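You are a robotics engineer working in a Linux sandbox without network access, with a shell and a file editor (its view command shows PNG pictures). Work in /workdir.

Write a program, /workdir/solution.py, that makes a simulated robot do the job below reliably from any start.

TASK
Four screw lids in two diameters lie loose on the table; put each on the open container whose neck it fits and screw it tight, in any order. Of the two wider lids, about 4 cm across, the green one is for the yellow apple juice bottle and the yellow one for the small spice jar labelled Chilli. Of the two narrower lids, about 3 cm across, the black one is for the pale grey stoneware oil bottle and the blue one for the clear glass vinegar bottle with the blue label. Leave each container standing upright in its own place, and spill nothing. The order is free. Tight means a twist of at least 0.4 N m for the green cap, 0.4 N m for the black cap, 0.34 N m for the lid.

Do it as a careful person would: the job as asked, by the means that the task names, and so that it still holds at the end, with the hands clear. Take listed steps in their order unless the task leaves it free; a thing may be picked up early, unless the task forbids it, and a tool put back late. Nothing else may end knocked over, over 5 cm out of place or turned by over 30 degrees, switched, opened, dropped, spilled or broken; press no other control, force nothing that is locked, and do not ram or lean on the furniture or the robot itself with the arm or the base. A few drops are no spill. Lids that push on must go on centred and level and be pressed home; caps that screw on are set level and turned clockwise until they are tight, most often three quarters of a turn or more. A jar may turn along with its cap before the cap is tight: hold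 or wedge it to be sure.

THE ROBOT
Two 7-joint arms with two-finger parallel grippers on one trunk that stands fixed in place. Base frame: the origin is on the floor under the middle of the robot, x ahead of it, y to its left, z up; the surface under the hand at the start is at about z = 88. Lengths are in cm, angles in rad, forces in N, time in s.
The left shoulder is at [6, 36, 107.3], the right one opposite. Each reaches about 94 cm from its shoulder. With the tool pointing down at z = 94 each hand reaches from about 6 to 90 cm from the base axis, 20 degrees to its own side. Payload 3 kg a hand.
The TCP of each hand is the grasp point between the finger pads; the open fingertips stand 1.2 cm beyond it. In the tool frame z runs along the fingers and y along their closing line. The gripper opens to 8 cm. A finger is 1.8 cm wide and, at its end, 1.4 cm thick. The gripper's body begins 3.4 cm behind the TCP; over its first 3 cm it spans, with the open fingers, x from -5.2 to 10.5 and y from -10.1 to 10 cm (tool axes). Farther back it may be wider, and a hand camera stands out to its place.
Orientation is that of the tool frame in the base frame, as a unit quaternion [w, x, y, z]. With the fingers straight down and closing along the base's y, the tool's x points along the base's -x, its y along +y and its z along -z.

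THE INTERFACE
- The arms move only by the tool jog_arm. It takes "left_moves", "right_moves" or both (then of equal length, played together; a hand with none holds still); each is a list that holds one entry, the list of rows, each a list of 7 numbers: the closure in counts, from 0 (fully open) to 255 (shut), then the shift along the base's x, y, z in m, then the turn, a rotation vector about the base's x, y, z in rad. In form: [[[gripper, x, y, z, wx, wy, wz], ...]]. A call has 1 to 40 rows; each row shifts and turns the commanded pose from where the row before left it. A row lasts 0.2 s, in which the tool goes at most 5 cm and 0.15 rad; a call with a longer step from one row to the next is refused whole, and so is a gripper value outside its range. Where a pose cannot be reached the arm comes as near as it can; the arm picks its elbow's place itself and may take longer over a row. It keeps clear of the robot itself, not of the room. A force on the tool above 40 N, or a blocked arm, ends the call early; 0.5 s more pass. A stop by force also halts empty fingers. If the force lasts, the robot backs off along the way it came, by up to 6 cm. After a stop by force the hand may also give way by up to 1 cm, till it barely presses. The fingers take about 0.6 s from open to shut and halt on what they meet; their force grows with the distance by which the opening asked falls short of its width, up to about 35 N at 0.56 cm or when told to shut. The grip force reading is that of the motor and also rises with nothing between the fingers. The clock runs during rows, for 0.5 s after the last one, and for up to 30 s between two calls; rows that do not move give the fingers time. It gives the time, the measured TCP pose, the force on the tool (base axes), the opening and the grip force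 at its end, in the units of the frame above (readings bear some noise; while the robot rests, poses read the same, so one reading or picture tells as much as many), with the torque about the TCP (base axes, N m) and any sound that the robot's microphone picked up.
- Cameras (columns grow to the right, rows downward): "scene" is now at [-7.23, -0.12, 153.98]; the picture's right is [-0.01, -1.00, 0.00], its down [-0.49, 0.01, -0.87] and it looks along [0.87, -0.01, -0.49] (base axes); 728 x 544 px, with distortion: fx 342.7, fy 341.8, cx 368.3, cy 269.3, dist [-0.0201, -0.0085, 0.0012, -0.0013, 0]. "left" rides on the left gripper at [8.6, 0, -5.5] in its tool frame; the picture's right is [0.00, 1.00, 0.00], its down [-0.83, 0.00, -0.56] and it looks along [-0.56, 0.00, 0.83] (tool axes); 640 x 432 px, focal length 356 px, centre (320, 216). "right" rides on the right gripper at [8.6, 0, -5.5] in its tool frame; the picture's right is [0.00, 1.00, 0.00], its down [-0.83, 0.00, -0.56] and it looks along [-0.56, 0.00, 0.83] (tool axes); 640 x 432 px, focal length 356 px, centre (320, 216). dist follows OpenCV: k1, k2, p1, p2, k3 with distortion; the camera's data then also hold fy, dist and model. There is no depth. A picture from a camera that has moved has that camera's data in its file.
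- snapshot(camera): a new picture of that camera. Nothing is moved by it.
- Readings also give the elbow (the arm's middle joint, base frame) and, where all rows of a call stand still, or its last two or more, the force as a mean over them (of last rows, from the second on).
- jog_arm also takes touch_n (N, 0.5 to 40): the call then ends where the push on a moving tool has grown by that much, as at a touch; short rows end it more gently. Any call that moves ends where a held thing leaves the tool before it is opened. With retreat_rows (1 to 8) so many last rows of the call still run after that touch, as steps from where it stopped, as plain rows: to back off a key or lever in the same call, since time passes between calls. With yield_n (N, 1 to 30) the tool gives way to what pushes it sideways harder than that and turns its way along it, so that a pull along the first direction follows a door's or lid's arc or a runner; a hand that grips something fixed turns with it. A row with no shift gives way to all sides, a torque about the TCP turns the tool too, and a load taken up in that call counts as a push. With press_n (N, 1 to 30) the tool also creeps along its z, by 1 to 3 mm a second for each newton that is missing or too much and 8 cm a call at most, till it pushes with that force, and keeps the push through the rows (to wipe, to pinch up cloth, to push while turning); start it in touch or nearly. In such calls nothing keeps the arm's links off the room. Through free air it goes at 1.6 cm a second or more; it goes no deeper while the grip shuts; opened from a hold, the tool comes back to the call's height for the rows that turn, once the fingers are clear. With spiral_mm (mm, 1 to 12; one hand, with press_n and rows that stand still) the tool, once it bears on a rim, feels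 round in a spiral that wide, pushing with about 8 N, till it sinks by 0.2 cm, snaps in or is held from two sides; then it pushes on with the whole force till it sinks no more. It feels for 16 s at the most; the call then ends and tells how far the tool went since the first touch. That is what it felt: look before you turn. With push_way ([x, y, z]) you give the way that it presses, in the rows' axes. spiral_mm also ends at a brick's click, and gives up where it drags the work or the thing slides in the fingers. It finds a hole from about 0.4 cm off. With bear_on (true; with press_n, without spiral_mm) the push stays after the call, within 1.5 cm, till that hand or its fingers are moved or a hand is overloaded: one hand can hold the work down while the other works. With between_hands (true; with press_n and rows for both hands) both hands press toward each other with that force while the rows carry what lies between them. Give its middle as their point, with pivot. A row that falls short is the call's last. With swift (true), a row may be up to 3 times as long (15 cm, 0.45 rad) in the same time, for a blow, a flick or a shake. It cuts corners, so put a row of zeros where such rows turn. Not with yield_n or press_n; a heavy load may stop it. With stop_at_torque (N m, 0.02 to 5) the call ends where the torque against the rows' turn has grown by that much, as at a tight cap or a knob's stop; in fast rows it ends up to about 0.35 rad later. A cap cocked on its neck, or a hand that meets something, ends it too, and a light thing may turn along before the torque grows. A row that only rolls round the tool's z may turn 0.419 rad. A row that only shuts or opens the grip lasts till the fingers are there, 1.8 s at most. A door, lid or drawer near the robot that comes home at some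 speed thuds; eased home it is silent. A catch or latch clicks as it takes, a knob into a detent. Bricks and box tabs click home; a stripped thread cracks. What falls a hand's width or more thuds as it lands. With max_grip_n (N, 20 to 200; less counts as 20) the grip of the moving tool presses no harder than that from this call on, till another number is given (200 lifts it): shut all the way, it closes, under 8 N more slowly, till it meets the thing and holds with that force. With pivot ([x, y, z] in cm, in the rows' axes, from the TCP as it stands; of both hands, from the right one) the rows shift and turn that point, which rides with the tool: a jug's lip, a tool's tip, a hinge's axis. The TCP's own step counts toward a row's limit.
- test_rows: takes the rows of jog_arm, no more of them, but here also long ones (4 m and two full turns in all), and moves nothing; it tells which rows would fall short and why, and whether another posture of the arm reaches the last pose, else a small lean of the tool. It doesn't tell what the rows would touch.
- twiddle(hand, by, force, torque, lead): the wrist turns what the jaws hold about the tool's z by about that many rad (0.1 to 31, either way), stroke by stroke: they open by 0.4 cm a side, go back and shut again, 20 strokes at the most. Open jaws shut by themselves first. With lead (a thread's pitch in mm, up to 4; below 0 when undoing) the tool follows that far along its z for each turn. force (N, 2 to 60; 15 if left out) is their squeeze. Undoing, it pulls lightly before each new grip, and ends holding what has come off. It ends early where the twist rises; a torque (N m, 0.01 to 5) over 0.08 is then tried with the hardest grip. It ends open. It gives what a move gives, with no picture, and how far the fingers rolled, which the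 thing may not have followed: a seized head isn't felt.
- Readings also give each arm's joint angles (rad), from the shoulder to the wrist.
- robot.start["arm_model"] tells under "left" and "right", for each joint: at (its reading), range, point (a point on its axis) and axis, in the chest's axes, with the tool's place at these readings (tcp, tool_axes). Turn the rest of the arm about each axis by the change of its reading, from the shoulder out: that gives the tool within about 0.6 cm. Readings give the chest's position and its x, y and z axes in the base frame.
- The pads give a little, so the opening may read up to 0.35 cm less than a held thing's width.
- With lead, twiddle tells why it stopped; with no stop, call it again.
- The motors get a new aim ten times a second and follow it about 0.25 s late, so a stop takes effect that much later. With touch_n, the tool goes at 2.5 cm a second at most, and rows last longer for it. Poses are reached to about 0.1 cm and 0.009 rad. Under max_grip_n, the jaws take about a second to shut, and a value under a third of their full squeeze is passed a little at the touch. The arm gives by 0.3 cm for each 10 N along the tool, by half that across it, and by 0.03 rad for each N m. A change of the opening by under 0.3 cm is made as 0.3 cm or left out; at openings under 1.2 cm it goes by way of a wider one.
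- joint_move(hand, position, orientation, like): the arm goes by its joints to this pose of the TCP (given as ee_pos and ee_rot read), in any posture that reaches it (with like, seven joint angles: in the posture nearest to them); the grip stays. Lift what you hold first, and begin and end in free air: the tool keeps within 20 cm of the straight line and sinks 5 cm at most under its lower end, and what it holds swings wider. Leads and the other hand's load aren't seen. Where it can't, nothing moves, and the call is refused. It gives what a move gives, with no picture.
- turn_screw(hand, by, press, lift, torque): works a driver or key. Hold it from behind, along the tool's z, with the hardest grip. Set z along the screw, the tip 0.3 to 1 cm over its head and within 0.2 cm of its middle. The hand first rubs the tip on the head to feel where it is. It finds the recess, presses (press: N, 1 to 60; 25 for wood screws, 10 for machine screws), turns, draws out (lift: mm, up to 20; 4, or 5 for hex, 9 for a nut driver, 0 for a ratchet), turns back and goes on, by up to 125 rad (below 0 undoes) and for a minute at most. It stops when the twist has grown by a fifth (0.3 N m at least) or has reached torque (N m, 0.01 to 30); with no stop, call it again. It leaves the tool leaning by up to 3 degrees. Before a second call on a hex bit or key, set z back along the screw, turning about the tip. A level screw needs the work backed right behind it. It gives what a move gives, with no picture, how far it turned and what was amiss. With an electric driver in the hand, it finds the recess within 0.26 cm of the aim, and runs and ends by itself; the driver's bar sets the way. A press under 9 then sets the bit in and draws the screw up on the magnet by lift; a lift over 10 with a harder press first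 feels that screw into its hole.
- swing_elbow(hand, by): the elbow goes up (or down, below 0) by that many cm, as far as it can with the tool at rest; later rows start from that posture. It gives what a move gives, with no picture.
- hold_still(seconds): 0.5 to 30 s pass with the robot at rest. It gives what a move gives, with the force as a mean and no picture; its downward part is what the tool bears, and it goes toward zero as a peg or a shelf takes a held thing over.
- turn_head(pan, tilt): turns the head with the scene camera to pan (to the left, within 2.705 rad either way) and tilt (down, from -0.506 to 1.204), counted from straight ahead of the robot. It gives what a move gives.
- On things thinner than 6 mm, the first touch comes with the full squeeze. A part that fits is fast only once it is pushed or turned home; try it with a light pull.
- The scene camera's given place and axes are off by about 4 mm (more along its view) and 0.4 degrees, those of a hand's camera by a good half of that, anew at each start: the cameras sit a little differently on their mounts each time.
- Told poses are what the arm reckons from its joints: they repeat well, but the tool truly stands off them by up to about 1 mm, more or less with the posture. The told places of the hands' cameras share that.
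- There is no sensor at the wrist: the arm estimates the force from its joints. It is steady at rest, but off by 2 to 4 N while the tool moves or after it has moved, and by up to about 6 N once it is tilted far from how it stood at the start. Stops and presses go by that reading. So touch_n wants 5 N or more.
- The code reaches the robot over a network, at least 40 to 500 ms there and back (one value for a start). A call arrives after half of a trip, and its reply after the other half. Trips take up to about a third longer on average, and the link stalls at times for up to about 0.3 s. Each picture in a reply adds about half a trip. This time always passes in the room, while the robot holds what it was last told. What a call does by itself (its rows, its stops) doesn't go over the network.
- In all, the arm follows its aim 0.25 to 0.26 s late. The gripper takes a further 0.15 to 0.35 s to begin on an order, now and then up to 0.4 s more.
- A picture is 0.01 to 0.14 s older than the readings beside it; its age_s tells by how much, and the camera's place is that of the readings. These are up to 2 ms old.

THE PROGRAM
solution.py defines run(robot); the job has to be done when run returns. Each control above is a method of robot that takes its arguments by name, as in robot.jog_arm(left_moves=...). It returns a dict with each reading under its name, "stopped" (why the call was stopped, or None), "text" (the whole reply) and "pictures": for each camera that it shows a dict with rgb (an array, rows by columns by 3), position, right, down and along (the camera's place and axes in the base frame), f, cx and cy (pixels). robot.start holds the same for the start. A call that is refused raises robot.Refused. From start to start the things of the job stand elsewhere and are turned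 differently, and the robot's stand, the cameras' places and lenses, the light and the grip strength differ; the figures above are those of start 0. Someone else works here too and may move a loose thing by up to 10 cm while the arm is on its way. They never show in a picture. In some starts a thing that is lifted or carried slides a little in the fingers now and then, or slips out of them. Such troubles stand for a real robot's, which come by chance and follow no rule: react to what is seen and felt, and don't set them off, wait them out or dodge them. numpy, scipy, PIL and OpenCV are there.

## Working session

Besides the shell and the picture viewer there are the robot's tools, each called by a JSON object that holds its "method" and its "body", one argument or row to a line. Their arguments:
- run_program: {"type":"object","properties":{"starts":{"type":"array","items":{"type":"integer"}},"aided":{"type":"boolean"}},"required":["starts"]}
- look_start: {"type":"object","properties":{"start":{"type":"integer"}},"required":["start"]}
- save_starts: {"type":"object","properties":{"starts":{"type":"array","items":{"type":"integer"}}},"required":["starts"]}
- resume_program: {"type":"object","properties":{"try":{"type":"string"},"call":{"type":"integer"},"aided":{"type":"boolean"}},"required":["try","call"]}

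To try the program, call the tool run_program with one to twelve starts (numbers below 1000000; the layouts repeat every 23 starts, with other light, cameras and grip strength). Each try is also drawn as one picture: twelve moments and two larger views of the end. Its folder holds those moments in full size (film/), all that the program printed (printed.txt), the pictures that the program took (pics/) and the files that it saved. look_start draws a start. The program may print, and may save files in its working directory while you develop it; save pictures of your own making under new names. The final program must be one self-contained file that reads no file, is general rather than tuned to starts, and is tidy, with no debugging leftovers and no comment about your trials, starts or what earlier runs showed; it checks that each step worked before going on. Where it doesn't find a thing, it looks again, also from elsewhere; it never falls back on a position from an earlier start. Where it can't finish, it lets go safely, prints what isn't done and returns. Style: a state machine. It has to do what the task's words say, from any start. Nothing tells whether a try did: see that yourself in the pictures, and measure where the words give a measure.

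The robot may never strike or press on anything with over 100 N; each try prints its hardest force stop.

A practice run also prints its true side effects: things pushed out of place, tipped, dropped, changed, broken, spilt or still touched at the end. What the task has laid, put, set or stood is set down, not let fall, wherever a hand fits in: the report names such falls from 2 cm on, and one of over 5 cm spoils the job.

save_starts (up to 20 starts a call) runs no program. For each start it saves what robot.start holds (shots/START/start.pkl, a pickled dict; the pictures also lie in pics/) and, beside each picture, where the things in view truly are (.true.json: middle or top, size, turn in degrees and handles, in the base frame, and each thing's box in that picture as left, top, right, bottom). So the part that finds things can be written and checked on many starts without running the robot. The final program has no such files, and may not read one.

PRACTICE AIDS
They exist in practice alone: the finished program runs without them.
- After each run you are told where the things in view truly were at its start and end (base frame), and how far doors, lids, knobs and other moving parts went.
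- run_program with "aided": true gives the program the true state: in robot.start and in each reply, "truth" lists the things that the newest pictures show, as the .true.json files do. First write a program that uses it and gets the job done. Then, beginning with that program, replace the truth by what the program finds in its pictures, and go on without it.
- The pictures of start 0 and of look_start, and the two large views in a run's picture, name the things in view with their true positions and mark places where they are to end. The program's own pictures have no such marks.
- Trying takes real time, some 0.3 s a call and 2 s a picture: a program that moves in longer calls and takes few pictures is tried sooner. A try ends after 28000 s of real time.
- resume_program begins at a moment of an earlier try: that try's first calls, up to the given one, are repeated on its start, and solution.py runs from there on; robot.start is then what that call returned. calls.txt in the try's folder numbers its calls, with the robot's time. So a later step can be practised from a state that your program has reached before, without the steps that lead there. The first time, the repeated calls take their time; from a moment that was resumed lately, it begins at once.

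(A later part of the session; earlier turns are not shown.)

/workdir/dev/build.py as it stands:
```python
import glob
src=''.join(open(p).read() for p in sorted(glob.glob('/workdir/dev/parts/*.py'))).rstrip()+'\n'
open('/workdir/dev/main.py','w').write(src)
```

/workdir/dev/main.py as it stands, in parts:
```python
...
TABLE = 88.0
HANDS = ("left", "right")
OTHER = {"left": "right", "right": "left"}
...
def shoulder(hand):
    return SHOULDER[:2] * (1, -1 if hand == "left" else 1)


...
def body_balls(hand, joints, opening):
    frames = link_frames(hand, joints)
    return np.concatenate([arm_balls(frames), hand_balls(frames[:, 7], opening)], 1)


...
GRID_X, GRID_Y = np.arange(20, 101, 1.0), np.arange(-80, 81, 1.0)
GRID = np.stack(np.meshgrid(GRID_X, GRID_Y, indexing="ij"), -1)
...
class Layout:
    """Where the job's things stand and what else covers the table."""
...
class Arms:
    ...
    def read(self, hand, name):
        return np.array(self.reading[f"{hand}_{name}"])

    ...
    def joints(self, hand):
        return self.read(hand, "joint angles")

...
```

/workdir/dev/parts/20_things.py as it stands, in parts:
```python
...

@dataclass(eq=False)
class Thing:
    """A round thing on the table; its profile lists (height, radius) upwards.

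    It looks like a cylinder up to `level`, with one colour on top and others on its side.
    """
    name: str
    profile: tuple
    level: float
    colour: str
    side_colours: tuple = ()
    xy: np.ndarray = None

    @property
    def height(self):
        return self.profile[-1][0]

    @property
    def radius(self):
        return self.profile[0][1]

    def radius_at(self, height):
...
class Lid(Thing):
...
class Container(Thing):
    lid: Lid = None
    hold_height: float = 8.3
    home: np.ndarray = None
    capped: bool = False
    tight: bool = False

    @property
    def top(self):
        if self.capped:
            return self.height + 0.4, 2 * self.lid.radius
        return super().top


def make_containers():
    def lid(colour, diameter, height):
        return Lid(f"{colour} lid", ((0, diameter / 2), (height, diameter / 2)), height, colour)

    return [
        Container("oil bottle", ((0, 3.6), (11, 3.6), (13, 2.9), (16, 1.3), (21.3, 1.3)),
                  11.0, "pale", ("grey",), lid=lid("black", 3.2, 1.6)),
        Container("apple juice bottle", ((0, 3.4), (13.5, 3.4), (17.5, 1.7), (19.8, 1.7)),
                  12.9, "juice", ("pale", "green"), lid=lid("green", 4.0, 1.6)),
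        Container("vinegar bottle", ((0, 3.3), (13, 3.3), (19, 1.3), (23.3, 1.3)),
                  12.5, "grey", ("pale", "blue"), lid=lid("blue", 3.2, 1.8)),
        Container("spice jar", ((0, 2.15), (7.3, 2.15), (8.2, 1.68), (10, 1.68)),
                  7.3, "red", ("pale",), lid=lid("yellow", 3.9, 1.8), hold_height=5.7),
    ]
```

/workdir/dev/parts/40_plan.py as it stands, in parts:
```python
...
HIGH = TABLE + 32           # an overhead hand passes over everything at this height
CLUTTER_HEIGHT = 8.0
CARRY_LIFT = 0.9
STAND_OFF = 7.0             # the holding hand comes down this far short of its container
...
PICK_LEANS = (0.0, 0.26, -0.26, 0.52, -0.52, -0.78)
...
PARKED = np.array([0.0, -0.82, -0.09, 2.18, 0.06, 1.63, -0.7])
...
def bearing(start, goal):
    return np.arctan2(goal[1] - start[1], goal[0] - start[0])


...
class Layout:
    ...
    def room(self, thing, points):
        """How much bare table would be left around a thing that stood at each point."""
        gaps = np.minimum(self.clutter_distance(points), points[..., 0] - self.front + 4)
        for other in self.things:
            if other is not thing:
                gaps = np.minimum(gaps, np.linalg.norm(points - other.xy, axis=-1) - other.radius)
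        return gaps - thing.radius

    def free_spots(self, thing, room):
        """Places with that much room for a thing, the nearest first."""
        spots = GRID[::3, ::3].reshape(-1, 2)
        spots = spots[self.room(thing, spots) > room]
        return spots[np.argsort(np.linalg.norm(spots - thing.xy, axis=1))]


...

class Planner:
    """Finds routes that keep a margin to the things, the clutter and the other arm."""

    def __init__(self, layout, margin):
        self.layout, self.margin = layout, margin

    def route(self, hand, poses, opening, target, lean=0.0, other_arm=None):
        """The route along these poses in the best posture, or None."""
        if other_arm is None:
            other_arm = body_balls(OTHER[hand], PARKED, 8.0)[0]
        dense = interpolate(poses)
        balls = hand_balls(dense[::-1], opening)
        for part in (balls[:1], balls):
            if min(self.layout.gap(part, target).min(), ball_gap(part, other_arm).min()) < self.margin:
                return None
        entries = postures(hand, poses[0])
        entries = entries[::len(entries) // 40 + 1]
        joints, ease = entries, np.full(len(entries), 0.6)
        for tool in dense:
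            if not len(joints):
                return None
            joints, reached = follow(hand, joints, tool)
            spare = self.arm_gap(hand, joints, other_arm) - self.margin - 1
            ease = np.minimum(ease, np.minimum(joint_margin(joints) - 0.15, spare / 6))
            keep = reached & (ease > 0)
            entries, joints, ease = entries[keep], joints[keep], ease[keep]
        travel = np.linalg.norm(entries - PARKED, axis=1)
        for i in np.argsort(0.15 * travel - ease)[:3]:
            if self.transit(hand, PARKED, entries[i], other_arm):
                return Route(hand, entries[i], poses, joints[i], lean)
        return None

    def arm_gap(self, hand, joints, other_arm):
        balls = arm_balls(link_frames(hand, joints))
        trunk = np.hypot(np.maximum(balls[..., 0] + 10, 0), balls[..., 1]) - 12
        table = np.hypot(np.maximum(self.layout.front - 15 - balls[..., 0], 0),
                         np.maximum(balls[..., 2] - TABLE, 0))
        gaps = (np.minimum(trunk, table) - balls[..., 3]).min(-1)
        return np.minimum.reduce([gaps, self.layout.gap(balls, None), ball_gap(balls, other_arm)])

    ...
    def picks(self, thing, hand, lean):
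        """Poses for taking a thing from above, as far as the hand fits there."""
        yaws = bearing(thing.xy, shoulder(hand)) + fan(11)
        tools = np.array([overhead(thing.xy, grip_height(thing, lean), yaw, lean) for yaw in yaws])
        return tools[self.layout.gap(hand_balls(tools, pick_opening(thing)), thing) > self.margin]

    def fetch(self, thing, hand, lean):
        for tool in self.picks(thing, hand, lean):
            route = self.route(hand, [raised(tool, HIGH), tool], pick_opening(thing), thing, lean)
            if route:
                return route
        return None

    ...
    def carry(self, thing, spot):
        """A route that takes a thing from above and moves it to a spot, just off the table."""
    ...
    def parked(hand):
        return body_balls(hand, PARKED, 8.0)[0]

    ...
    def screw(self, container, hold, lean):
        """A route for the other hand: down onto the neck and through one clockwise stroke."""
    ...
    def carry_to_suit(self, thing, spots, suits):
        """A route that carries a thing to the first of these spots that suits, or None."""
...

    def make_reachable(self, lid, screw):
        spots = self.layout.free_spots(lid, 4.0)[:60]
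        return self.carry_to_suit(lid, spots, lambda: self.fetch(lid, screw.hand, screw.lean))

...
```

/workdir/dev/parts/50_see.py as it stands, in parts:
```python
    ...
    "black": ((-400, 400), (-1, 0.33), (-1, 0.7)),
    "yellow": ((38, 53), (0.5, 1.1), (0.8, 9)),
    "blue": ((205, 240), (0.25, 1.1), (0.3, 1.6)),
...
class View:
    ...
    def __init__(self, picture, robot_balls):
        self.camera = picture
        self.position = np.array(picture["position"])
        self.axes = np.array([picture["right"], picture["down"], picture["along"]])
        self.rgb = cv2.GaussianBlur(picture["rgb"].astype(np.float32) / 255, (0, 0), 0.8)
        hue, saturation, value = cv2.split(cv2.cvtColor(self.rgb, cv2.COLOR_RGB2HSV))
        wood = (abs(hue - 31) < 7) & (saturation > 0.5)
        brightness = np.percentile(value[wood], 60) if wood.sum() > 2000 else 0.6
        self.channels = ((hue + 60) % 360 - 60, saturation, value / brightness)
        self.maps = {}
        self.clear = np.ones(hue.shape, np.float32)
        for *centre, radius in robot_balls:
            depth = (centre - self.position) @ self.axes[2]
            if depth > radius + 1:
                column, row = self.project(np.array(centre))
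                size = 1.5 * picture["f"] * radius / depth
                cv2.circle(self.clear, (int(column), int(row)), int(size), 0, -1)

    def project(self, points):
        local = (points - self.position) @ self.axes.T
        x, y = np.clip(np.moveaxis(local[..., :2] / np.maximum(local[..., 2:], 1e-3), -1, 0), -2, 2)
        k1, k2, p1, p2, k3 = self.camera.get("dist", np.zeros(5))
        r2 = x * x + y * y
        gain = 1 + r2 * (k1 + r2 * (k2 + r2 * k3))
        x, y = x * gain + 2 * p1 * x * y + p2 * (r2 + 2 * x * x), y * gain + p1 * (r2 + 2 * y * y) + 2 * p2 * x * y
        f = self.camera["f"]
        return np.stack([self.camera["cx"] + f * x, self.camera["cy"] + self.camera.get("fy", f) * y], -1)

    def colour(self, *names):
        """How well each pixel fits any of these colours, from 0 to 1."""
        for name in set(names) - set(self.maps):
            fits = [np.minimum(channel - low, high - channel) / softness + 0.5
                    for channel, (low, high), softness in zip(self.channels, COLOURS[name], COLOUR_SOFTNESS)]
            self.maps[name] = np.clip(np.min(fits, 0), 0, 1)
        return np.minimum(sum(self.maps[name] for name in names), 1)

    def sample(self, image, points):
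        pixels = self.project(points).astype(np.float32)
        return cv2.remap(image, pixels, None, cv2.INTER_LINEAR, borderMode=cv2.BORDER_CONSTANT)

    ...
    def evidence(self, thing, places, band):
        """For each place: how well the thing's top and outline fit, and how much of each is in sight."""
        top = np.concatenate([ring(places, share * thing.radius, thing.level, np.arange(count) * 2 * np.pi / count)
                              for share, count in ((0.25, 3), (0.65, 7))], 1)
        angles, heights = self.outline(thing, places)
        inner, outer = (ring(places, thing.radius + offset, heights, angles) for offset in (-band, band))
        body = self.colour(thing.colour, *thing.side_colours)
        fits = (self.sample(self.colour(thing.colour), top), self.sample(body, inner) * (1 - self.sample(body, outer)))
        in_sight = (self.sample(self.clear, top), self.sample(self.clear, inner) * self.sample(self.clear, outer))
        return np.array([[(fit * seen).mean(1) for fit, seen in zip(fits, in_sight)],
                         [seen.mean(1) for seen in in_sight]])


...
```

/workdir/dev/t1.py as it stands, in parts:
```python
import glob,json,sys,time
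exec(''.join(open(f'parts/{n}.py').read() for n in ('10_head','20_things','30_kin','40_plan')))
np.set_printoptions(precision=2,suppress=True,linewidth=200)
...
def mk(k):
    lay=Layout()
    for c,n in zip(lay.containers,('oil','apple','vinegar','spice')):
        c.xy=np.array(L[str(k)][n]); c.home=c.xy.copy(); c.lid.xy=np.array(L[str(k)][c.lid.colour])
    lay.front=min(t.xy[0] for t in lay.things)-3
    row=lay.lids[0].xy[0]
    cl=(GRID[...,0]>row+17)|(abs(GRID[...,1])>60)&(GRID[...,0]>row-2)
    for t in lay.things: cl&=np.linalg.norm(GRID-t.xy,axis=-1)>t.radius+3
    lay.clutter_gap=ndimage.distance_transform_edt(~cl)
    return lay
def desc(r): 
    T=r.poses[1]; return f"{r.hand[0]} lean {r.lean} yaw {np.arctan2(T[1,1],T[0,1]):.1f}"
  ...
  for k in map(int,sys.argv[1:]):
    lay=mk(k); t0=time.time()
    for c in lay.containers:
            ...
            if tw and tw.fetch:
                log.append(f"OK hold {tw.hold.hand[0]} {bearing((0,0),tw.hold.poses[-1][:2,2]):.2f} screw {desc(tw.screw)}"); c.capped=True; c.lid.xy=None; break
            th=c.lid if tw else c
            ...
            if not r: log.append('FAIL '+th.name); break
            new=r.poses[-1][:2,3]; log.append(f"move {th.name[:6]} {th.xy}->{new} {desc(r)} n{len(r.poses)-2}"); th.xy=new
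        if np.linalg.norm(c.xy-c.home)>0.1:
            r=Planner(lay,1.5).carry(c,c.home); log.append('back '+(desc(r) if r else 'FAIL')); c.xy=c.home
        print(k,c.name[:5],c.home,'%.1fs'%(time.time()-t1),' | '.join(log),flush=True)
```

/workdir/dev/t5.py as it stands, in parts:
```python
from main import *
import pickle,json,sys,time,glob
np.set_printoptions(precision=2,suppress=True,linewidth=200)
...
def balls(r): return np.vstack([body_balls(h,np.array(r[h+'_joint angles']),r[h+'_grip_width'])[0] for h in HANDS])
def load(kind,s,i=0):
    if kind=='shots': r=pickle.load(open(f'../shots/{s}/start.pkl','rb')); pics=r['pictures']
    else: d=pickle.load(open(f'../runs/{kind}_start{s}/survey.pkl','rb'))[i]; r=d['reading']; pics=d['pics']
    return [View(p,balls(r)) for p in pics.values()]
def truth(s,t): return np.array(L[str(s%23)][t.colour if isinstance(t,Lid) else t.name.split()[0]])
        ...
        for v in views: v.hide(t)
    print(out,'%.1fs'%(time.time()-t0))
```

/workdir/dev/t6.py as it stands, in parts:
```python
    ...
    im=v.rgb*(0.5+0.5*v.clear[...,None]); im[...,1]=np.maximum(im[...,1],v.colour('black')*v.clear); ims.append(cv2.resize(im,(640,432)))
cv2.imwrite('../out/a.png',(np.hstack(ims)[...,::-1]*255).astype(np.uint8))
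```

View /workdir/out/a.png

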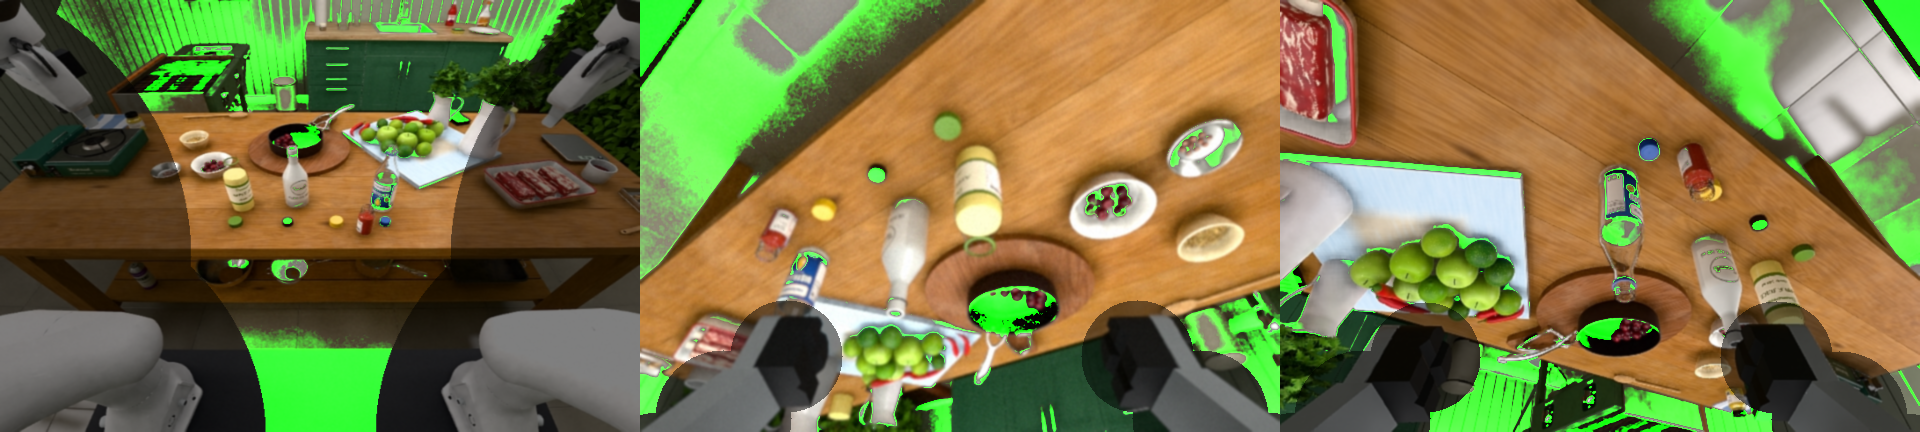

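```bash
cd /workdir/dev; python3 - <<'EOF'
p='parts/50_see.py'; s=open(p).read()
a=s.index("        self.clear = np.ones(hue.shape"); b=s.index("    def project(self")
s=s[:a]+'''        self.clear = self.past(robot_balls)

    def past(self, balls):
        """The mask of the pixels whose rays miss all of these balls."""
        height, width = self.rgb.shape[:2]
        rows, columns = np.mgrid[2:height:4, 2:width:4]
        rays = np.dstack([columns - self.camera["cx"], rows - self.camera["cy"], 0 * rows + self.camera["f"]])
        rays = rays @ self.axes / np.linalg.norm(rays, axis=2, keepdims=True)
        centres = balls[:, :3] - self.position
        squared, radii = (centres ** 2).sum(1), balls[:, 3] + 0.3
        outside = squared > (radii + 1) ** 2
        missed = rays @ centres[outside].T < np.sqrt(squared[outside] - radii[outside] ** 2)
        return cv2.resize(missed.all(2).astype(np.float32), (width, height))

'''+s[b:]
s=s.replace('''    "yellow": ((38''','''    "dark": ((-400, 400), (-1, 9), (-1, 0.27)),
    "yellow": ((38''')
s=s.replace('''        fits = (self.sample(self.colour(thing.colour), top), self.sample(body, inner) * (1 - self.sample(body, outer)))
''','''        apart = 0.4 * (1 - self.sample(body, outer)) + 0.6 * self.sample(self.colour("wood"), outer)
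        fits = (self.sample(self.colour(thing.colour), top), self.sample(body, inner) * apart)
''')
s+='''def map_table(views, layout):
    """Find the table's front edge, and the clutter: whatever else covers it."""
    points = np.dstack([GRID, np.full(GRID.shape[:2], TABLE)])
    seen = np.array([view.sample(view.clear, points) > 0.9 for view in views])
    bare = np.array([view.sample(view.colour("wood"), points) > 0.5 for view in views])
    lit = np.array([view.sample(view.channels[2], points) > 0.65 for view in views])
    middle = abs(GRID_Y) < 45
    table_share = ((bare & lit) | ~seen).all(0)[:, middle].mean(1)
    nearest = min(thing.xy[0] for thing in layout.things)
    layout.front = np.max(GRID_X[(table_share < 0.5) & (GRID_X < nearest)], initial=GRID_X[0]) + 1
    covered = ~(bare & seen).any(0) & (GRID[..., 0] > layout.front + 2)
    for thing in layout.things:
        distance = np.linalg.norm(GRID - thing.xy, axis=-1)
        covered &= distance > np.where(seen.any(0), thing.radius + 2, thing.radius + thing.height)
    layout.clutter_gap = ndimage.distance_transform_edt(~ndimage.binary_opening(covered, np.ones((2, 2))))


'''
open(p,'w').write(s)
p='parts/20_things.py'; s=open(p).read()
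s=s.replace('''    def lid(colour, diameter, height):
        return Lid(f"{colour} lid", ((0, diameter / 2), (height, diameter / 2)), height, colour)
''','''    def lid(colour, diameter, height, *side_colours):
        return Lid(f"{colour} lid", ((0, diameter / 2), (height, diameter / 2)), height, colour, side_colours)
''').replace('lid("black", 3.2, 1.6)','lid("black", 3.2, 1.6, "dark")')
open(p,'w').write(s)
s=open('t5.py').read()
s=s.replace("    print(out,'%.1fs'%(time.time()-t0))","""    map_table(views,lay); print(out,'edge',lay.front-lay.lids[0].xy[0],'%.1fs'%(time.time()-t0))
    if kind!='shots': pickle.dump((lay.front,lay.clutter_gap),open(f'maps/{s}.pkl','wb'))""")
open('t5.py','w').write(s)
EOF
python3 build.py; mkdir -p maps
export OMP_NUM_THREADS=1 OPENBLAS_NUM_THREADS=1; python3 t5.py 010 12 23 >/tmp/a.txt & python3 t5.py 009 0 12 > /tmp/b.txt; wait; cat /tmp/b.txt /tmp/a.txt
cat > t7.py <<'EOF'
from t5 import *
ims=[]
for s in range(23):
    f,g=pickle.load(open(f'maps/{s}.pkl','rb')); im=np.zeros((*g.shape,3),np.uint8)+200; im[g==0]=60; im[GRID_X<f]=(120,60,60)
    im=cv2.resize(im,None,fx=2,fy=2,interpolation=0)
    for t in Layout().containers+Layout().lids:
        p=truth(s,t); cv2.circle(im,(int(2*(p[1]+80)),int(2*(p[0]-20))),int(2*t.radius),(0,0,255),1)
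    im=im[::-1,::-1].copy(); cv2.putText(im,str(s),(5,155),0,0.5,(255,255,255)); ims.append(im)
ims.append(ims[0]*0)
cv2.imwrite('../out/a.png',np.vstack([np.hstack(ims[i:i+4]) for i in range(0,24,4)]))
EOF
python3 t7.py
```

```text
 0 |oil 0.5 0.86/0.44 |app 0.5 0.80/0.36 |vin 0.4 0.76/0.43 |spi 0.4 0.66/0.25 |bla 0.4 0.83/0.61 |gre 0.4 0.85/0.07 |blu 0.4 0.90/0.12 |yel 0.4 0.93/0.31 edge -10.0 3.0s
 1 |oil 0.7 0.76/0.54 |app 0.6 0.68/0.49[57. 36.] |vin 0.6 0.80/0.48 |spi 0.6 0.65/0.31 |bla 0.4 0.75/0.61[ 28. -55.] |gre 0.3 0.77/0.26 |blu 0.2 0.70/0.00 |yel 0.3 0.65/0.21 edge -9.0 3.0s
 2 |oil 0.2 0.89/0.45 |app 0.5 0.51/0.30 |vin 0.3 0.75/0.41 |spi 0.3 0.68/0.27 |bla 0.4 0.77/0.56 |gre 0.2 0.81/0.13 |blu 0.4 0.79/0.17 |yel 0.6 0.72/0.23 edge -10.0 2.9s
 3 |oil 0.2 0.89/0.55 |app 0.2 0.76/0.37 |vin 0.2 0.81/0.35 |spi 0.2 0.74/0.32 |bla 0.3 0.85/0.61 |gre 0.2 0.87/0.15 |blu 0.2 0.93/0.12 |yel 0.2 0.94/0.15 edge -9.0 2.9s
 4 |oil 0.3 0.88/0.53 |app 0.5 0.68/0.41 |vin 0.4 0.82/0.35 |spi 0.8 0.71/0.31 |bla 0.6 0.92/0.61 |gre 0.4 0.91/0.18 |blu 0.7 0.90/0.15 |yel 0.6 0.86/0.19 edge -10.0 2.9s
 5 |oil 0.8 0.86/0.50 |app 0.8 0.81/0.48 |vin 0.8 0.83/0.46 |spi 0.7 0.58/0.30 |bla 0.3 0.86/0.59 |gre 0.4 0.82/0.16 |blu 0.4 0.93/0.14 |yel 0.4 0.89/0.17 edge -9.0 3.0s
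 6 |oil 0.5 0.79/0.54 |app 0.6 0.57/0.34 |vin 0.4 0.72/0.42 |spi 0.4 0.63/0.26 |bla 0.0 0.73/0.39 |gre 0.4 0.82/0.00 |blu 0.2 0.88/0.14 |yel 0.2 0.91/0.27 edge -10.0 3.0s
 7 |oil 0.6 0.69/0.52[ 65. -33.] |app 0.1 0.70/0.42 |vin 0.2 0.83/0.39 |spi 0.4 0.79/0.34 |bla 0.2 0.73/0.61[ 30. -55.] |gre 0.2 0.76/0.18 |blu 0.3 0.77/0.16 |yel 0.2 0.85/0.20 edge -9.0 2.8s
 8 |oil 0.4 0.83/0.50 |app 1.5 0.75/0.53 |vin 0.2 0.71/0.41 |spi 0.5 0.64/0.32 |bla 0.0 0.68/0.64[ 28. -53.] |gre 0.2 0.69/0.14 |blu 0.3 0.79/0.11 |yel 0.2 0.78/0.20 edge -9.0 2.8s
 9 |oil 0.4 0.86/0.48 |app 0.2 0.70/0.38 |vin 0.2 0.88/0.43 |spi 0.4 0.62/0.31 |bla 0.8 0.84/0.61 |gre 0.3 0.88/0.23 |blu 0.4 0.89/0.14 |yel 0.6 0.85/0.21 edge -10.0 2.8s
10 |oil 0.3 0.89/0.56 |app 0.2 0.71/0.38 |vin 0.4 0.79/0.44 |spi 0.3 0.73/0.26 |bla 0.4 0.83/0.61 |gre 0.2 0.90/0.12 |blu 0.0 0.72/0.15 |yel 0.4 0.79/0.18 edge -9.0 2.9s
11 |oil 0.2 0.86/0.53 |app 0.3 0.74/0.41 |vin 0.4 0.87/0.43 |spi 0.5 0.65/0.31 |bla 0.4 0.85/0.58 |gre 0.3 0.88/0.17 |blu 0.4 0.87/0.13 |yel 0.2 0.91/0.22 edge -9.0 2.5s
12 |oil 0.3 0.86/0.42 |app 0.1 0.78/0.42 |vin 0.2 0.78/0.36 |spi 0.2 0.64/0.26 |bla 0.2 0.75/0.64[ 28. -57.] |gre 0.2 0.78/0.14 |blu 0.4 0.75/0.16 |yel 0.4 0.73/0.21 edge -10.0 2.9s
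13 |oil 0.3 0.89/0.55 |app 0.2 0.80/0.39 |vin 0.4 0.91/0.49 |spi 0.2 0.72/0.28 |bla 0.2 0.95/0.60 |gre 0.2 0.94/0.17 |blu 0.2 0.95/0.10 |yel 0.2 0.95/0.21 edge -9.0 3.0s
14 |oil 0.1 0.86/0.47 |app 0.6 0.77/0.43 |vin 0.5 0.88/0.48 |spi 0.4 0.74/0.21 |bla 0.3 0.84/0.63 |gre 0.2 0.87/0.00 |blu 0.4 0.90/0.14 |yel 0.4 0.90/0.20 edge -9.0 2.9s
15 |oil 0.3 0.85/0.43 |app 0.5 0.66/0.40 |vin 0.4 0.83/0.48 |spi 0.3 0.73/0.32 |bla 0.2 0.85/0.62 |gre 0.2 0.77/0.06 |blu 0.3 0.91/0.13 |yel 0.3 0.80/0.29 edge -9.0 2.9s
16 |oil 0.1 0.87/0.47 |app 0.3 0.71/0.38 |vin 0.3 0.87/0.35 |spi 0.4 0.71/0.34 |bla 0.0 0.81/0.52 |gre 0.2 0.89/0.00 |blu 0.0 0.91/0.13 |yel 0.0 0.93/0.14 edge -10.0 2.9s
17 |oil 0.6 0.85/0.50 |app 0.6 0.70/0.41 |vin 0.2 0.84/0.34 |spi 0.8 0.71/0.30 |bla 0.6 0.83/0.63 |gre 0.4 0.85/0.16 |blu 0.0 0.84/0.04 |yel 0.3 0.91/0.20 edge -9.0 3.0s
18 |oil 0.4 0.89/0.43 |app 0.4 0.65/0.30 |vin 0.4 0.87/0.34 |spi 0.5 0.68/0.25 |bla 0.2 0.75/0.62[ 27. -55.] |gre 0.2 0.81/0.13 |blu 0.4 0.69/0.16 |yel 0.2 0.67/0.21 edge -9.0 3.0s
19 |oil 0.7 0.85/0.44 |app 0.5 0.74/0.41 |vin 1.4 0.71/0.38 |spi 0.7 0.66/0.35 |bla 0.3 0.79/0.57 |gre 0.4 0.82/0.14 |blu 0.3 0.77/0.03 |yel 0.6 0.92/0.27 edge -9.0 2.9s
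20 |oil 0.4 0.90/0.51 |app 0.9 0.65/0.32 |vin 0.6 0.89/0.42 |spi 0.4 0.71/0.27 |bla 0.0 0.82/0.59 |gre 0.6 0.86/0.21 |blu 0.0 0.81/0.16 |yel 0.3 0.92/0.17 edge -9.0 2.8s
21 |oil 0.1 0.89/0.47 |app 0.2 0.83/0.36 |vin 0.1 0.83/0.41 |spi 0.5 0.70/0.39 |bla 0.4 0.84/0.63 |gre 0.2 0.88/0.11 |blu 0.2 0.85/0.16 |yel 0.3 0.89/0.19 edge -10.0 2.8s
22 |oil 0.4 0.86/0.47 |app 0.5 0.76/0.50 |vin 0.2 0.82/0.39 |spi 0.3 0.62/0.32 |bla 0.4 0.62/0.61[ 28. -53.] |gre 0.4 0.68/0.15 |blu 0.3 0.72/0.16 |yel 0.4 0.82/0.17 edge -9.0 2.9s
```

View /workdir/out/a.png

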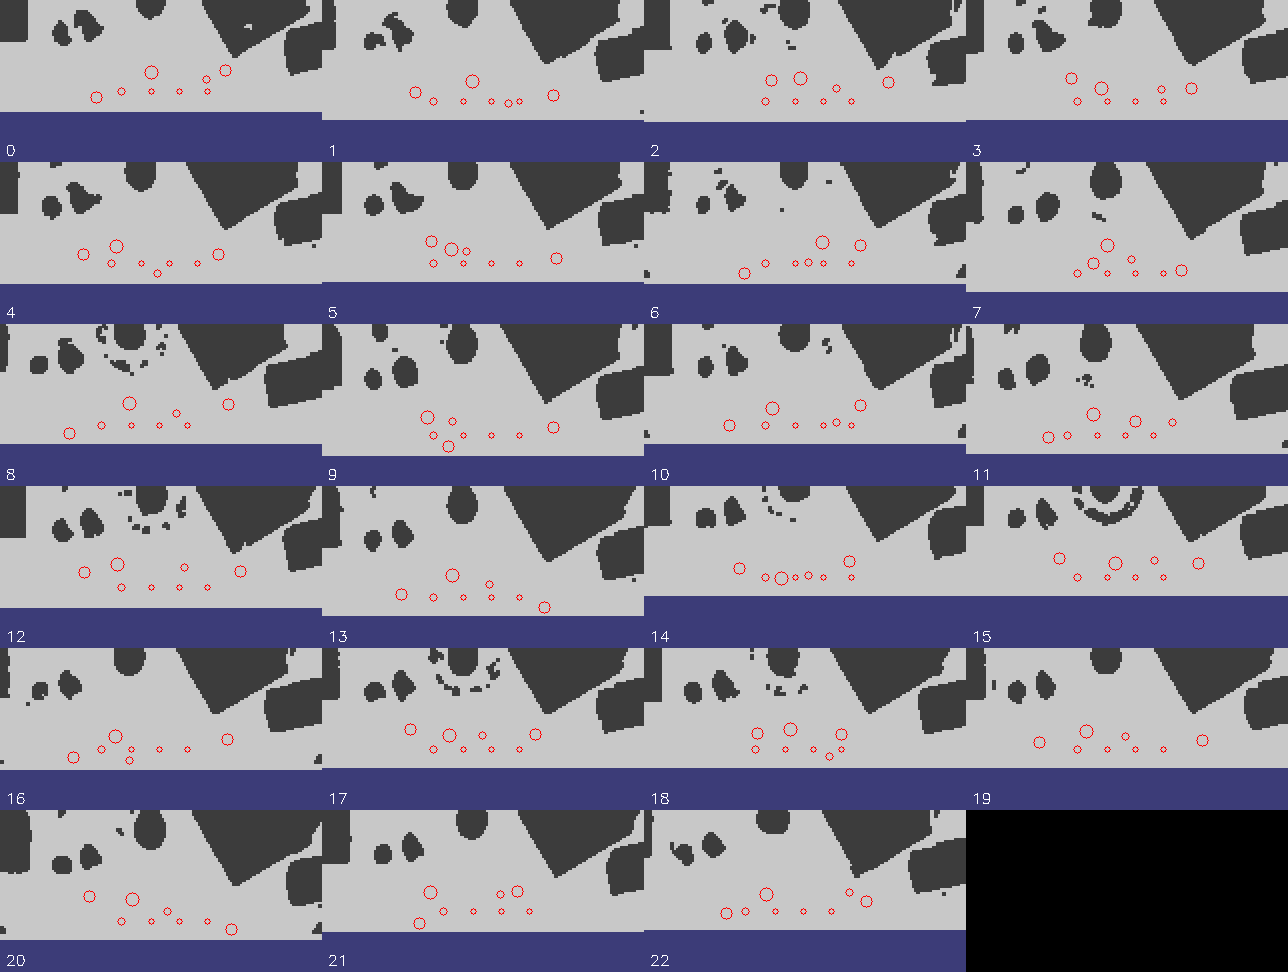

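```bash
cd /workdir/dev; python3 - <<'EOF'
s=open('t1.py').read()
s=s.replace("exec(''.join(open(f'parts/{n}.py').read() for n in ('10_head','20_things','30_kin','40_plan')))","from main import *\nimport pickle")
a=s.index("    lay.front=min"); b=s.index("    return lay")
s=s[:a]+"    lay.front,lay.clutter_gap=pickle.load(open(f'maps/{k}.pkl','rb'))\n"+s[b:]
s=s.replace("""log.append(f"OK hold {tw.hold.hand[0]} {bearing((0,0),tw.hold.poses[-1][:2,2]):.2f} screw {desc(tw.screw)}")""","""log.append(f"OK {tw.hold.hand[0]}{tw.screw.lean}")""")
s=s.replace("""log.append(f"move {th.name[:6]} {th.xy}->{new} {desc(r)} n{len(r.poses)-2}")""","""log.append(f"{th.name[:3]}{(new-th.xy).round()}{r.hand[0]}{r.lean}n{len(r.poses)-2}")""")
s=s.replace("log.append('back '+(desc(r) if r else 'FAIL'))","log.append('' if r else 'FAIL back')")
s=s.replace("""        print(k,c.name[:5],c.home,'%.1fs'%(time.time()-t1),' | '.join(log),flush=True)""","""        out+=f" | {c.name[:3]} {time.time()-t1:.0f}s "+' '.join(log)
    print(k,out,flush=True)""").replace("lay=mk(k); t0=time.time()","lay=mk(k); out=''")
open('t1.py','w').write(s)
p='parts/40_plan.py'; s=open(p).read()
s=s.replace("points[..., 0] - self.front + 4)","points[..., 0] - self.front + 1)")
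s=s.replace("self.layout.front - 15 - balls","self.layout.front - 2 - balls")
open(p,'w').write(s)
EOF
python3 build.py
export OMP_NUM_THREADS=1 OPENBLAS_NUM_THREADS=1; timeout 500 python3 t1.py $(seq 0 11) > /tmp/a.txt & timeout 500 python3 t1.py $(seq 12 22) >/tmp/b.txt; wait; cat /tmp/a.txt /tmp/b.txt
```

```text
0  | oil 0s OK l0.0 | app 1s OK r0.0 | vin 2s vin[-12.  33.]r0.0n3 blu[-2.  0.]r0.52n2 OK l0.0  | spi 3s spi[-5.  2.]r0.0n2 OK r0.26 
1  | oil 0s OK l0.0 | app 1s OK r0.0 | vin 9s FAIL blue lid | spi 0s OK r0.26
2  | oil 0s OK l0.0 | app 0s OK l0.26 | vin 10s vin[-13.   9.]r0.0n2 FAIL blue lid  | spi 0s OK r0.26
3  | oil 1s bla[-3.  0.]l0.52n2 OK l0.0 | app 1s app[  6. -15.]l0.0n2 OK r0.0  | vin 3s vin[-1.  6.]r0.0n2 blu[-3.  1.]r0.52n2 OK l0.0  | spi 0s OK r0.26
4  | oil 0s OK r0.0 | app 1s OK r0.26 | vin 1s OK l0.0 | spi 0s OK l0.26
5  | oil 1s oil[ 8. -3.]l0.0n2 bla[-3.  0.]l0.52n2 OK r0.0  | app 1s app[  7. -16.]l0.0n3 OK r0.0  | vin 1s OK l0.0 | spi 5s spi[-0. -8.]l0.26n2 OK l0.26 
6  | oil 1s oil[1. 6.]r0.0n2 bla[0. 2.]l0.52n2 OK l0.0  | app 0s OK l0.26 | vin 1s vin[-0.  7.]r0.0n2 OK r0.26  | spi 4s spi[-4. -1.]r0.0n2 yel[ 0. -2.]r0.52n2 OK r0.26 
7  | oil 10s oil[15. -6.]l0.26n3 OK r0.26  | app 0s OK l0.26 | vin 0s OK r0.26 | spi 1s spi[ 1. -6.]r0.0n2 OK r0.26 
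8  | oil 0s OK l0.26 | app 1s OK r0.0 | vin 1s OK l0.0 | spi 0s OK r0.26
9  | oil 1s oil[ 2. -3.]l0.0n2 OK l0.26  | app 1s FAIL green lid | vin 0s OK l0.0 | spi 3s spi[ 4. -6.]l0.0n2 OK r0.26 
10  | oil 0s OK l0.26 | app 1s OK r0.26 | vin 1s vin[-1.  7.]r0.0n2 blu[-3.  0.]r0.26n2 OK r0.26  | spi 3s spi[-5. -2.]r0.0n2 OK r0.26 
11  | oil 0s OK r0.0 | app 1s app[ -0. -21.]l0.0n3 OK r0.0  | vin 0s OK r0.0 | spi 0s OK r0.26
12  | oil 1s OK r0.0 | app 1s OK r0.0 | vin 1s OK l0.0 | spi 0s OK r0.26
13  | oil 0s OK l0.0 | app 1s OK r0.0 | vin 0s OK r0.26 | spi 1s yel[-1. -4.]r0.52n2 OK r0.26
14  | oil 4s FAIL black lid | app 12s FAIL green lid | vin 1s blu[-2.  0.]l0.26n2 OK l0.0 | spi 1s spi[ 3. -1.]r0.0n2 OK r0.26 
15  | oil 1s bla[-2.  0.]l0.52n2 OK l0.0 | app 1s OK r0.0 | vin 1s OK l0.0 | spi 0s OK r0.26
16  | oil 10s FAIL black lid | app 0s OK r0.26 | vin 1s OK l0.0 | spi 3s spi[11. -9.]l0.0n3 OK l0.26 
17  | oil 0s OK l0.26 | app 1s OK r0.0 | vin 1s OK l0.0 | spi 0s OK l0.26
18  | oil 0s OK l0.0 | app 1s app[ 1. -2.]l0.0n2 OK l0.26  | vin 3s FAIL blue lid | spi 4s spi[  0. -17.]r0.0n3 OK r0.26 
19  | oil 0s OK l0.26 | app 1s OK r0.0 | vin 1s OK l0.0 | spi 0s OK l0.26
20  | oil 0s OK l0.0 | app 2s app[-5. -8.]l0.0n2 OK r0.0  | vin 1s OK l0.0 | spi 0s OK r0.26
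21  | oil 0s OK r0.0 | app 0s OK l0.26 | vin 0s OK r0.26 | spi 3s spi[-3.  6.]r0.26n2 OK r0.26 
22  | oil 0s OK l0.26 | app 1s OK r0.26 | vin 1s OK l0.0 | spi 3s spi[6. 5.]r0.0n2 OK l0.26 
```

```bash
cd /workdir/dev; python3 - <<'EOF'
p='parts/40_plan.py'; s=open(p).read()
a=s.index("@dataclass\nclass Route"); b=s.index("class Planner")
s=s[:a]+'''@dataclass
class Route:
    """A hand's way from its parked posture: by the joints to `entry`, then along `poses`."""
    hand: str
    target: Thing
    entry: np.ndarray
    poses: list
    end: np.ndarray
    lean: float


@dataclass
class Teamwork:
    """The routes on which one hand holds a container and the other screws its lid on."""
    hold: Route
    screw: Route
    fetch: Route = None


'''+s[b:]
s=s.replace("return Route(hand, entries[i], poses, joints[i], lean)","return Route(hand, target, entries[i], poses, joints[i], lean)")
s=s.replace("other_arm = body_balls(OTHER[hand], PARKED, 8.0)[0]","other_arm = self.parked(OTHER[hand])")
s=s.replace('''                gaps = np.minimum(gaps, np.linalg.norm(points - other.xy, axis=-1) - other.radius)
''','''                for place in (other.xy, other.xy if other.home is None else other.home):
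                    gaps = np.minimum(gaps, np.linalg.norm(points - place, axis=-1) - other.radius)
''')
a=s.index("    def make_reachable")
s=s[:a]+'''    def make_way(self, container, teamwork):
        """A route that moves something so that the container can be closed afterwards, or None."""
        lid = container.lid
        if not teamwork:
            spots = [spot for spot in self.layout.free_spots(container, 2.5)
                     if max(np.linalg.norm(spot - shoulder(hand)) for hand in HANDS) < 80]
            return self.carry_to_suit(container, spots[:40], lambda: self.teamwork(container))

        def lid_in_reach():
            return self.fetch(lid, teamwork.screw.hand, teamwork.screw.lean)

        if any(len(self.picks(lid, "left", lean)) for lean in PICK_LEANS):
            route = self.carry_to_suit(lid, self.layout.free_spots(lid, 3.5)[:60], lid_in_reach)
            if route:
                return route
        blocker = min((other for other in self.layout.containers if other.xy is not None),
                      key=lambda other: np.linalg.norm(other.xy - lid.xy))
        spots = [spot for spot in self.layout.free_spots(blocker, 2.5)
                 if np.linalg.norm(spot - lid.xy) > np.linalg.norm(blocker.xy - lid.xy) + 4]
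        return self.carry_to_suit(blocker, spots[:20], lambda: True)


def next_step(layout, containers):
    """The teamwork that closes one of these containers, else a route that makes way for it, or None."""
    planners = [Planner(layout, margin) for margin in MARGINS]
    options = []
    for planner, container in product(planners, containers):
        teamwork = planner.teamwork(container)
        if teamwork and teamwork.fetch:
            return teamwork
        options.append((planner, container, teamwork))
    for planner, container, teamwork in sorted(options, key=lambda option: option[2] is None):
        route = planner.make_way(container, teamwork)
        if route:
            return route
    return None


'''
s=s.replace("CLUTTER_HEIGHT = 8.0\n","MARGINS = (1.4, 0.9)        # the gap that a plan keeps, and what it may settle for\nCLUTTER_HEIGHT = 8.0\n")
open(p,'w').write(s)
p='parts/20_things.py'; s=open(p).read()
s=s.replace("    xy: np.ndarray = None\n","    xy: np.ndarray = None\n    home: np.ndarray = None\n").replace("    home: np.ndarray = None\n    capped","    capped")
open(p,'w').write(s)
EOF
python3 build.py
cat > t8.py <<'EOF'
from t1 import *
for k in map(int,sys.argv[1:]):
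    lay=mk(k); log=[]; t0=time.time()
    for it in range(25):
        todo=[c for c in lay.containers if not c.capped]
        st=next_step(lay,todo) if todo else None
        if isinstance(st,Teamwork):
            c=st.hold.target; c.capped=True; c.lid.xy=None; log.append(f'{c.name[:3].upper()}:{st.hold.hand[0]}')
        elif st:
            th=st.target; new=st.poses[-1][:2,3]; log.append(f"{th.name[:3]}{(new-th.xy).round()}{st.hand[0]}{st.lean}n{len(st.poses)-2}"); th.xy=new; continue
        elif todo: log.append('FAIL'); break
        for c in lay.containers:
            if c.capped and np.linalg.norm(c.xy-c.home)>0.1:
                r=Planner(lay,1.4).carry(c,c.home) or Planner(lay,0.9).carry(c,c.home); log.append('back' if r else 'noback')
                if r: c.xy=c.home
        if not todo: break
    print(k,'%.0fs'%(time.time()-t0),' '.join(log),flush=True)
EOF
export OMP_NUM_THREADS=1 OPENBLAS_NUM_THREADS=1; timeout 500 python3 t8.py $(seq 0 11) > /tmp/a.txt & timeout 500 python3 t8.py $(seq 12 22) >/tmp/b.txt; wait; cat /tmp/a.txt /tmp/b.txt
```

```text
0 7s OIL:l APP:r vin[-16.   3.]r0.0n2 spi[4. 2.]r0.0n2 vin[ 0. -6.]r0.0n2 VIN:l back spi[-3.  3.]r0.0n2 SPI:l back
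1 5s OIL:l APP:r SPI:r spi[1. 4.]r0.0n2 VIN:l back
2 5s OIL:l APP:l SPI:r vin[-13.   9.]r0.0n2 VIN:l back
3 9s VIN:l SPI:r bla[-3.  0.]l0.52n2 OIL:l app[  6. -15.]l0.0n2 APP:r back
4 2s OIL:r APP:r VIN:l SPI:l
5 10s VIN:l oil[ 8. -3.]l0.0n2 APP:r OIL:r back spi[-0. -8.]l0.26n2 SPI:l back
6 7s APP:l VIN:l oil[1. 6.]r0.0n2 OIL:l back spi[-4. -1.]r0.0n2 SPI:r back
7 3s APP:l VIN:r oil[ 0. 12.]l0.0n2 OIL:l back spi[ 1. -6.]r0.0n2 SPI:r back
8 2s OIL:l APP:r VIN:l SPI:r
9 8s VIN:l oil[ 2. -3.]l0.0n2 OIL:l back app[ 1. -8.]l0.0n2 APP:r back spi[ 4. -6.]l0.0n2 SPI:r back
10 4s OIL:l APP:r SPI:r vin[-1.  7.]r0.0n2 VIN:r back
11 1s OIL:l APP:r VIN:r SPI:r
12 3s OIL:r APP:r VIN:l SPI:r
13 2s OIL:l APP:r VIN:r SPI:r
14 18s VIN:l spi[ 6. -4.]r0.0n2 SPI:l back spi[ 3. -4.]r0.0n2 oil[10.  1.]l0.0n2 OIL:l back back oil[-2. -5.]l0.0n2 APP:r back
15 4s APP:r VIN:l SPI:r OIL:l
16 12s APP:r VIN:l spi[-1.  9.]l0.0n2 OIL:r spi[  0. -12.]l0.0n2 SPI:r back
17 2s OIL:l APP:r VIN:l SPI:l
18 20s OIL:l APP:r spi[9. 4.]r0.0n3 blu[-3. -2.]r0.52n2 VIN:r FAIL
19 2s OIL:l APP:r VIN:l SPI:l
20 5s OIL:l VIN:l SPI:r app[-5. -8.]l0.0n2 APP:r back
21 4s OIL:r APP:l VIN:r spi[-3.  6.]r0.26n2 SPI:r back
22 5s OIL:l APP:r VIN:l spi[6. 5.]r0.0n2 SPI:l back
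```

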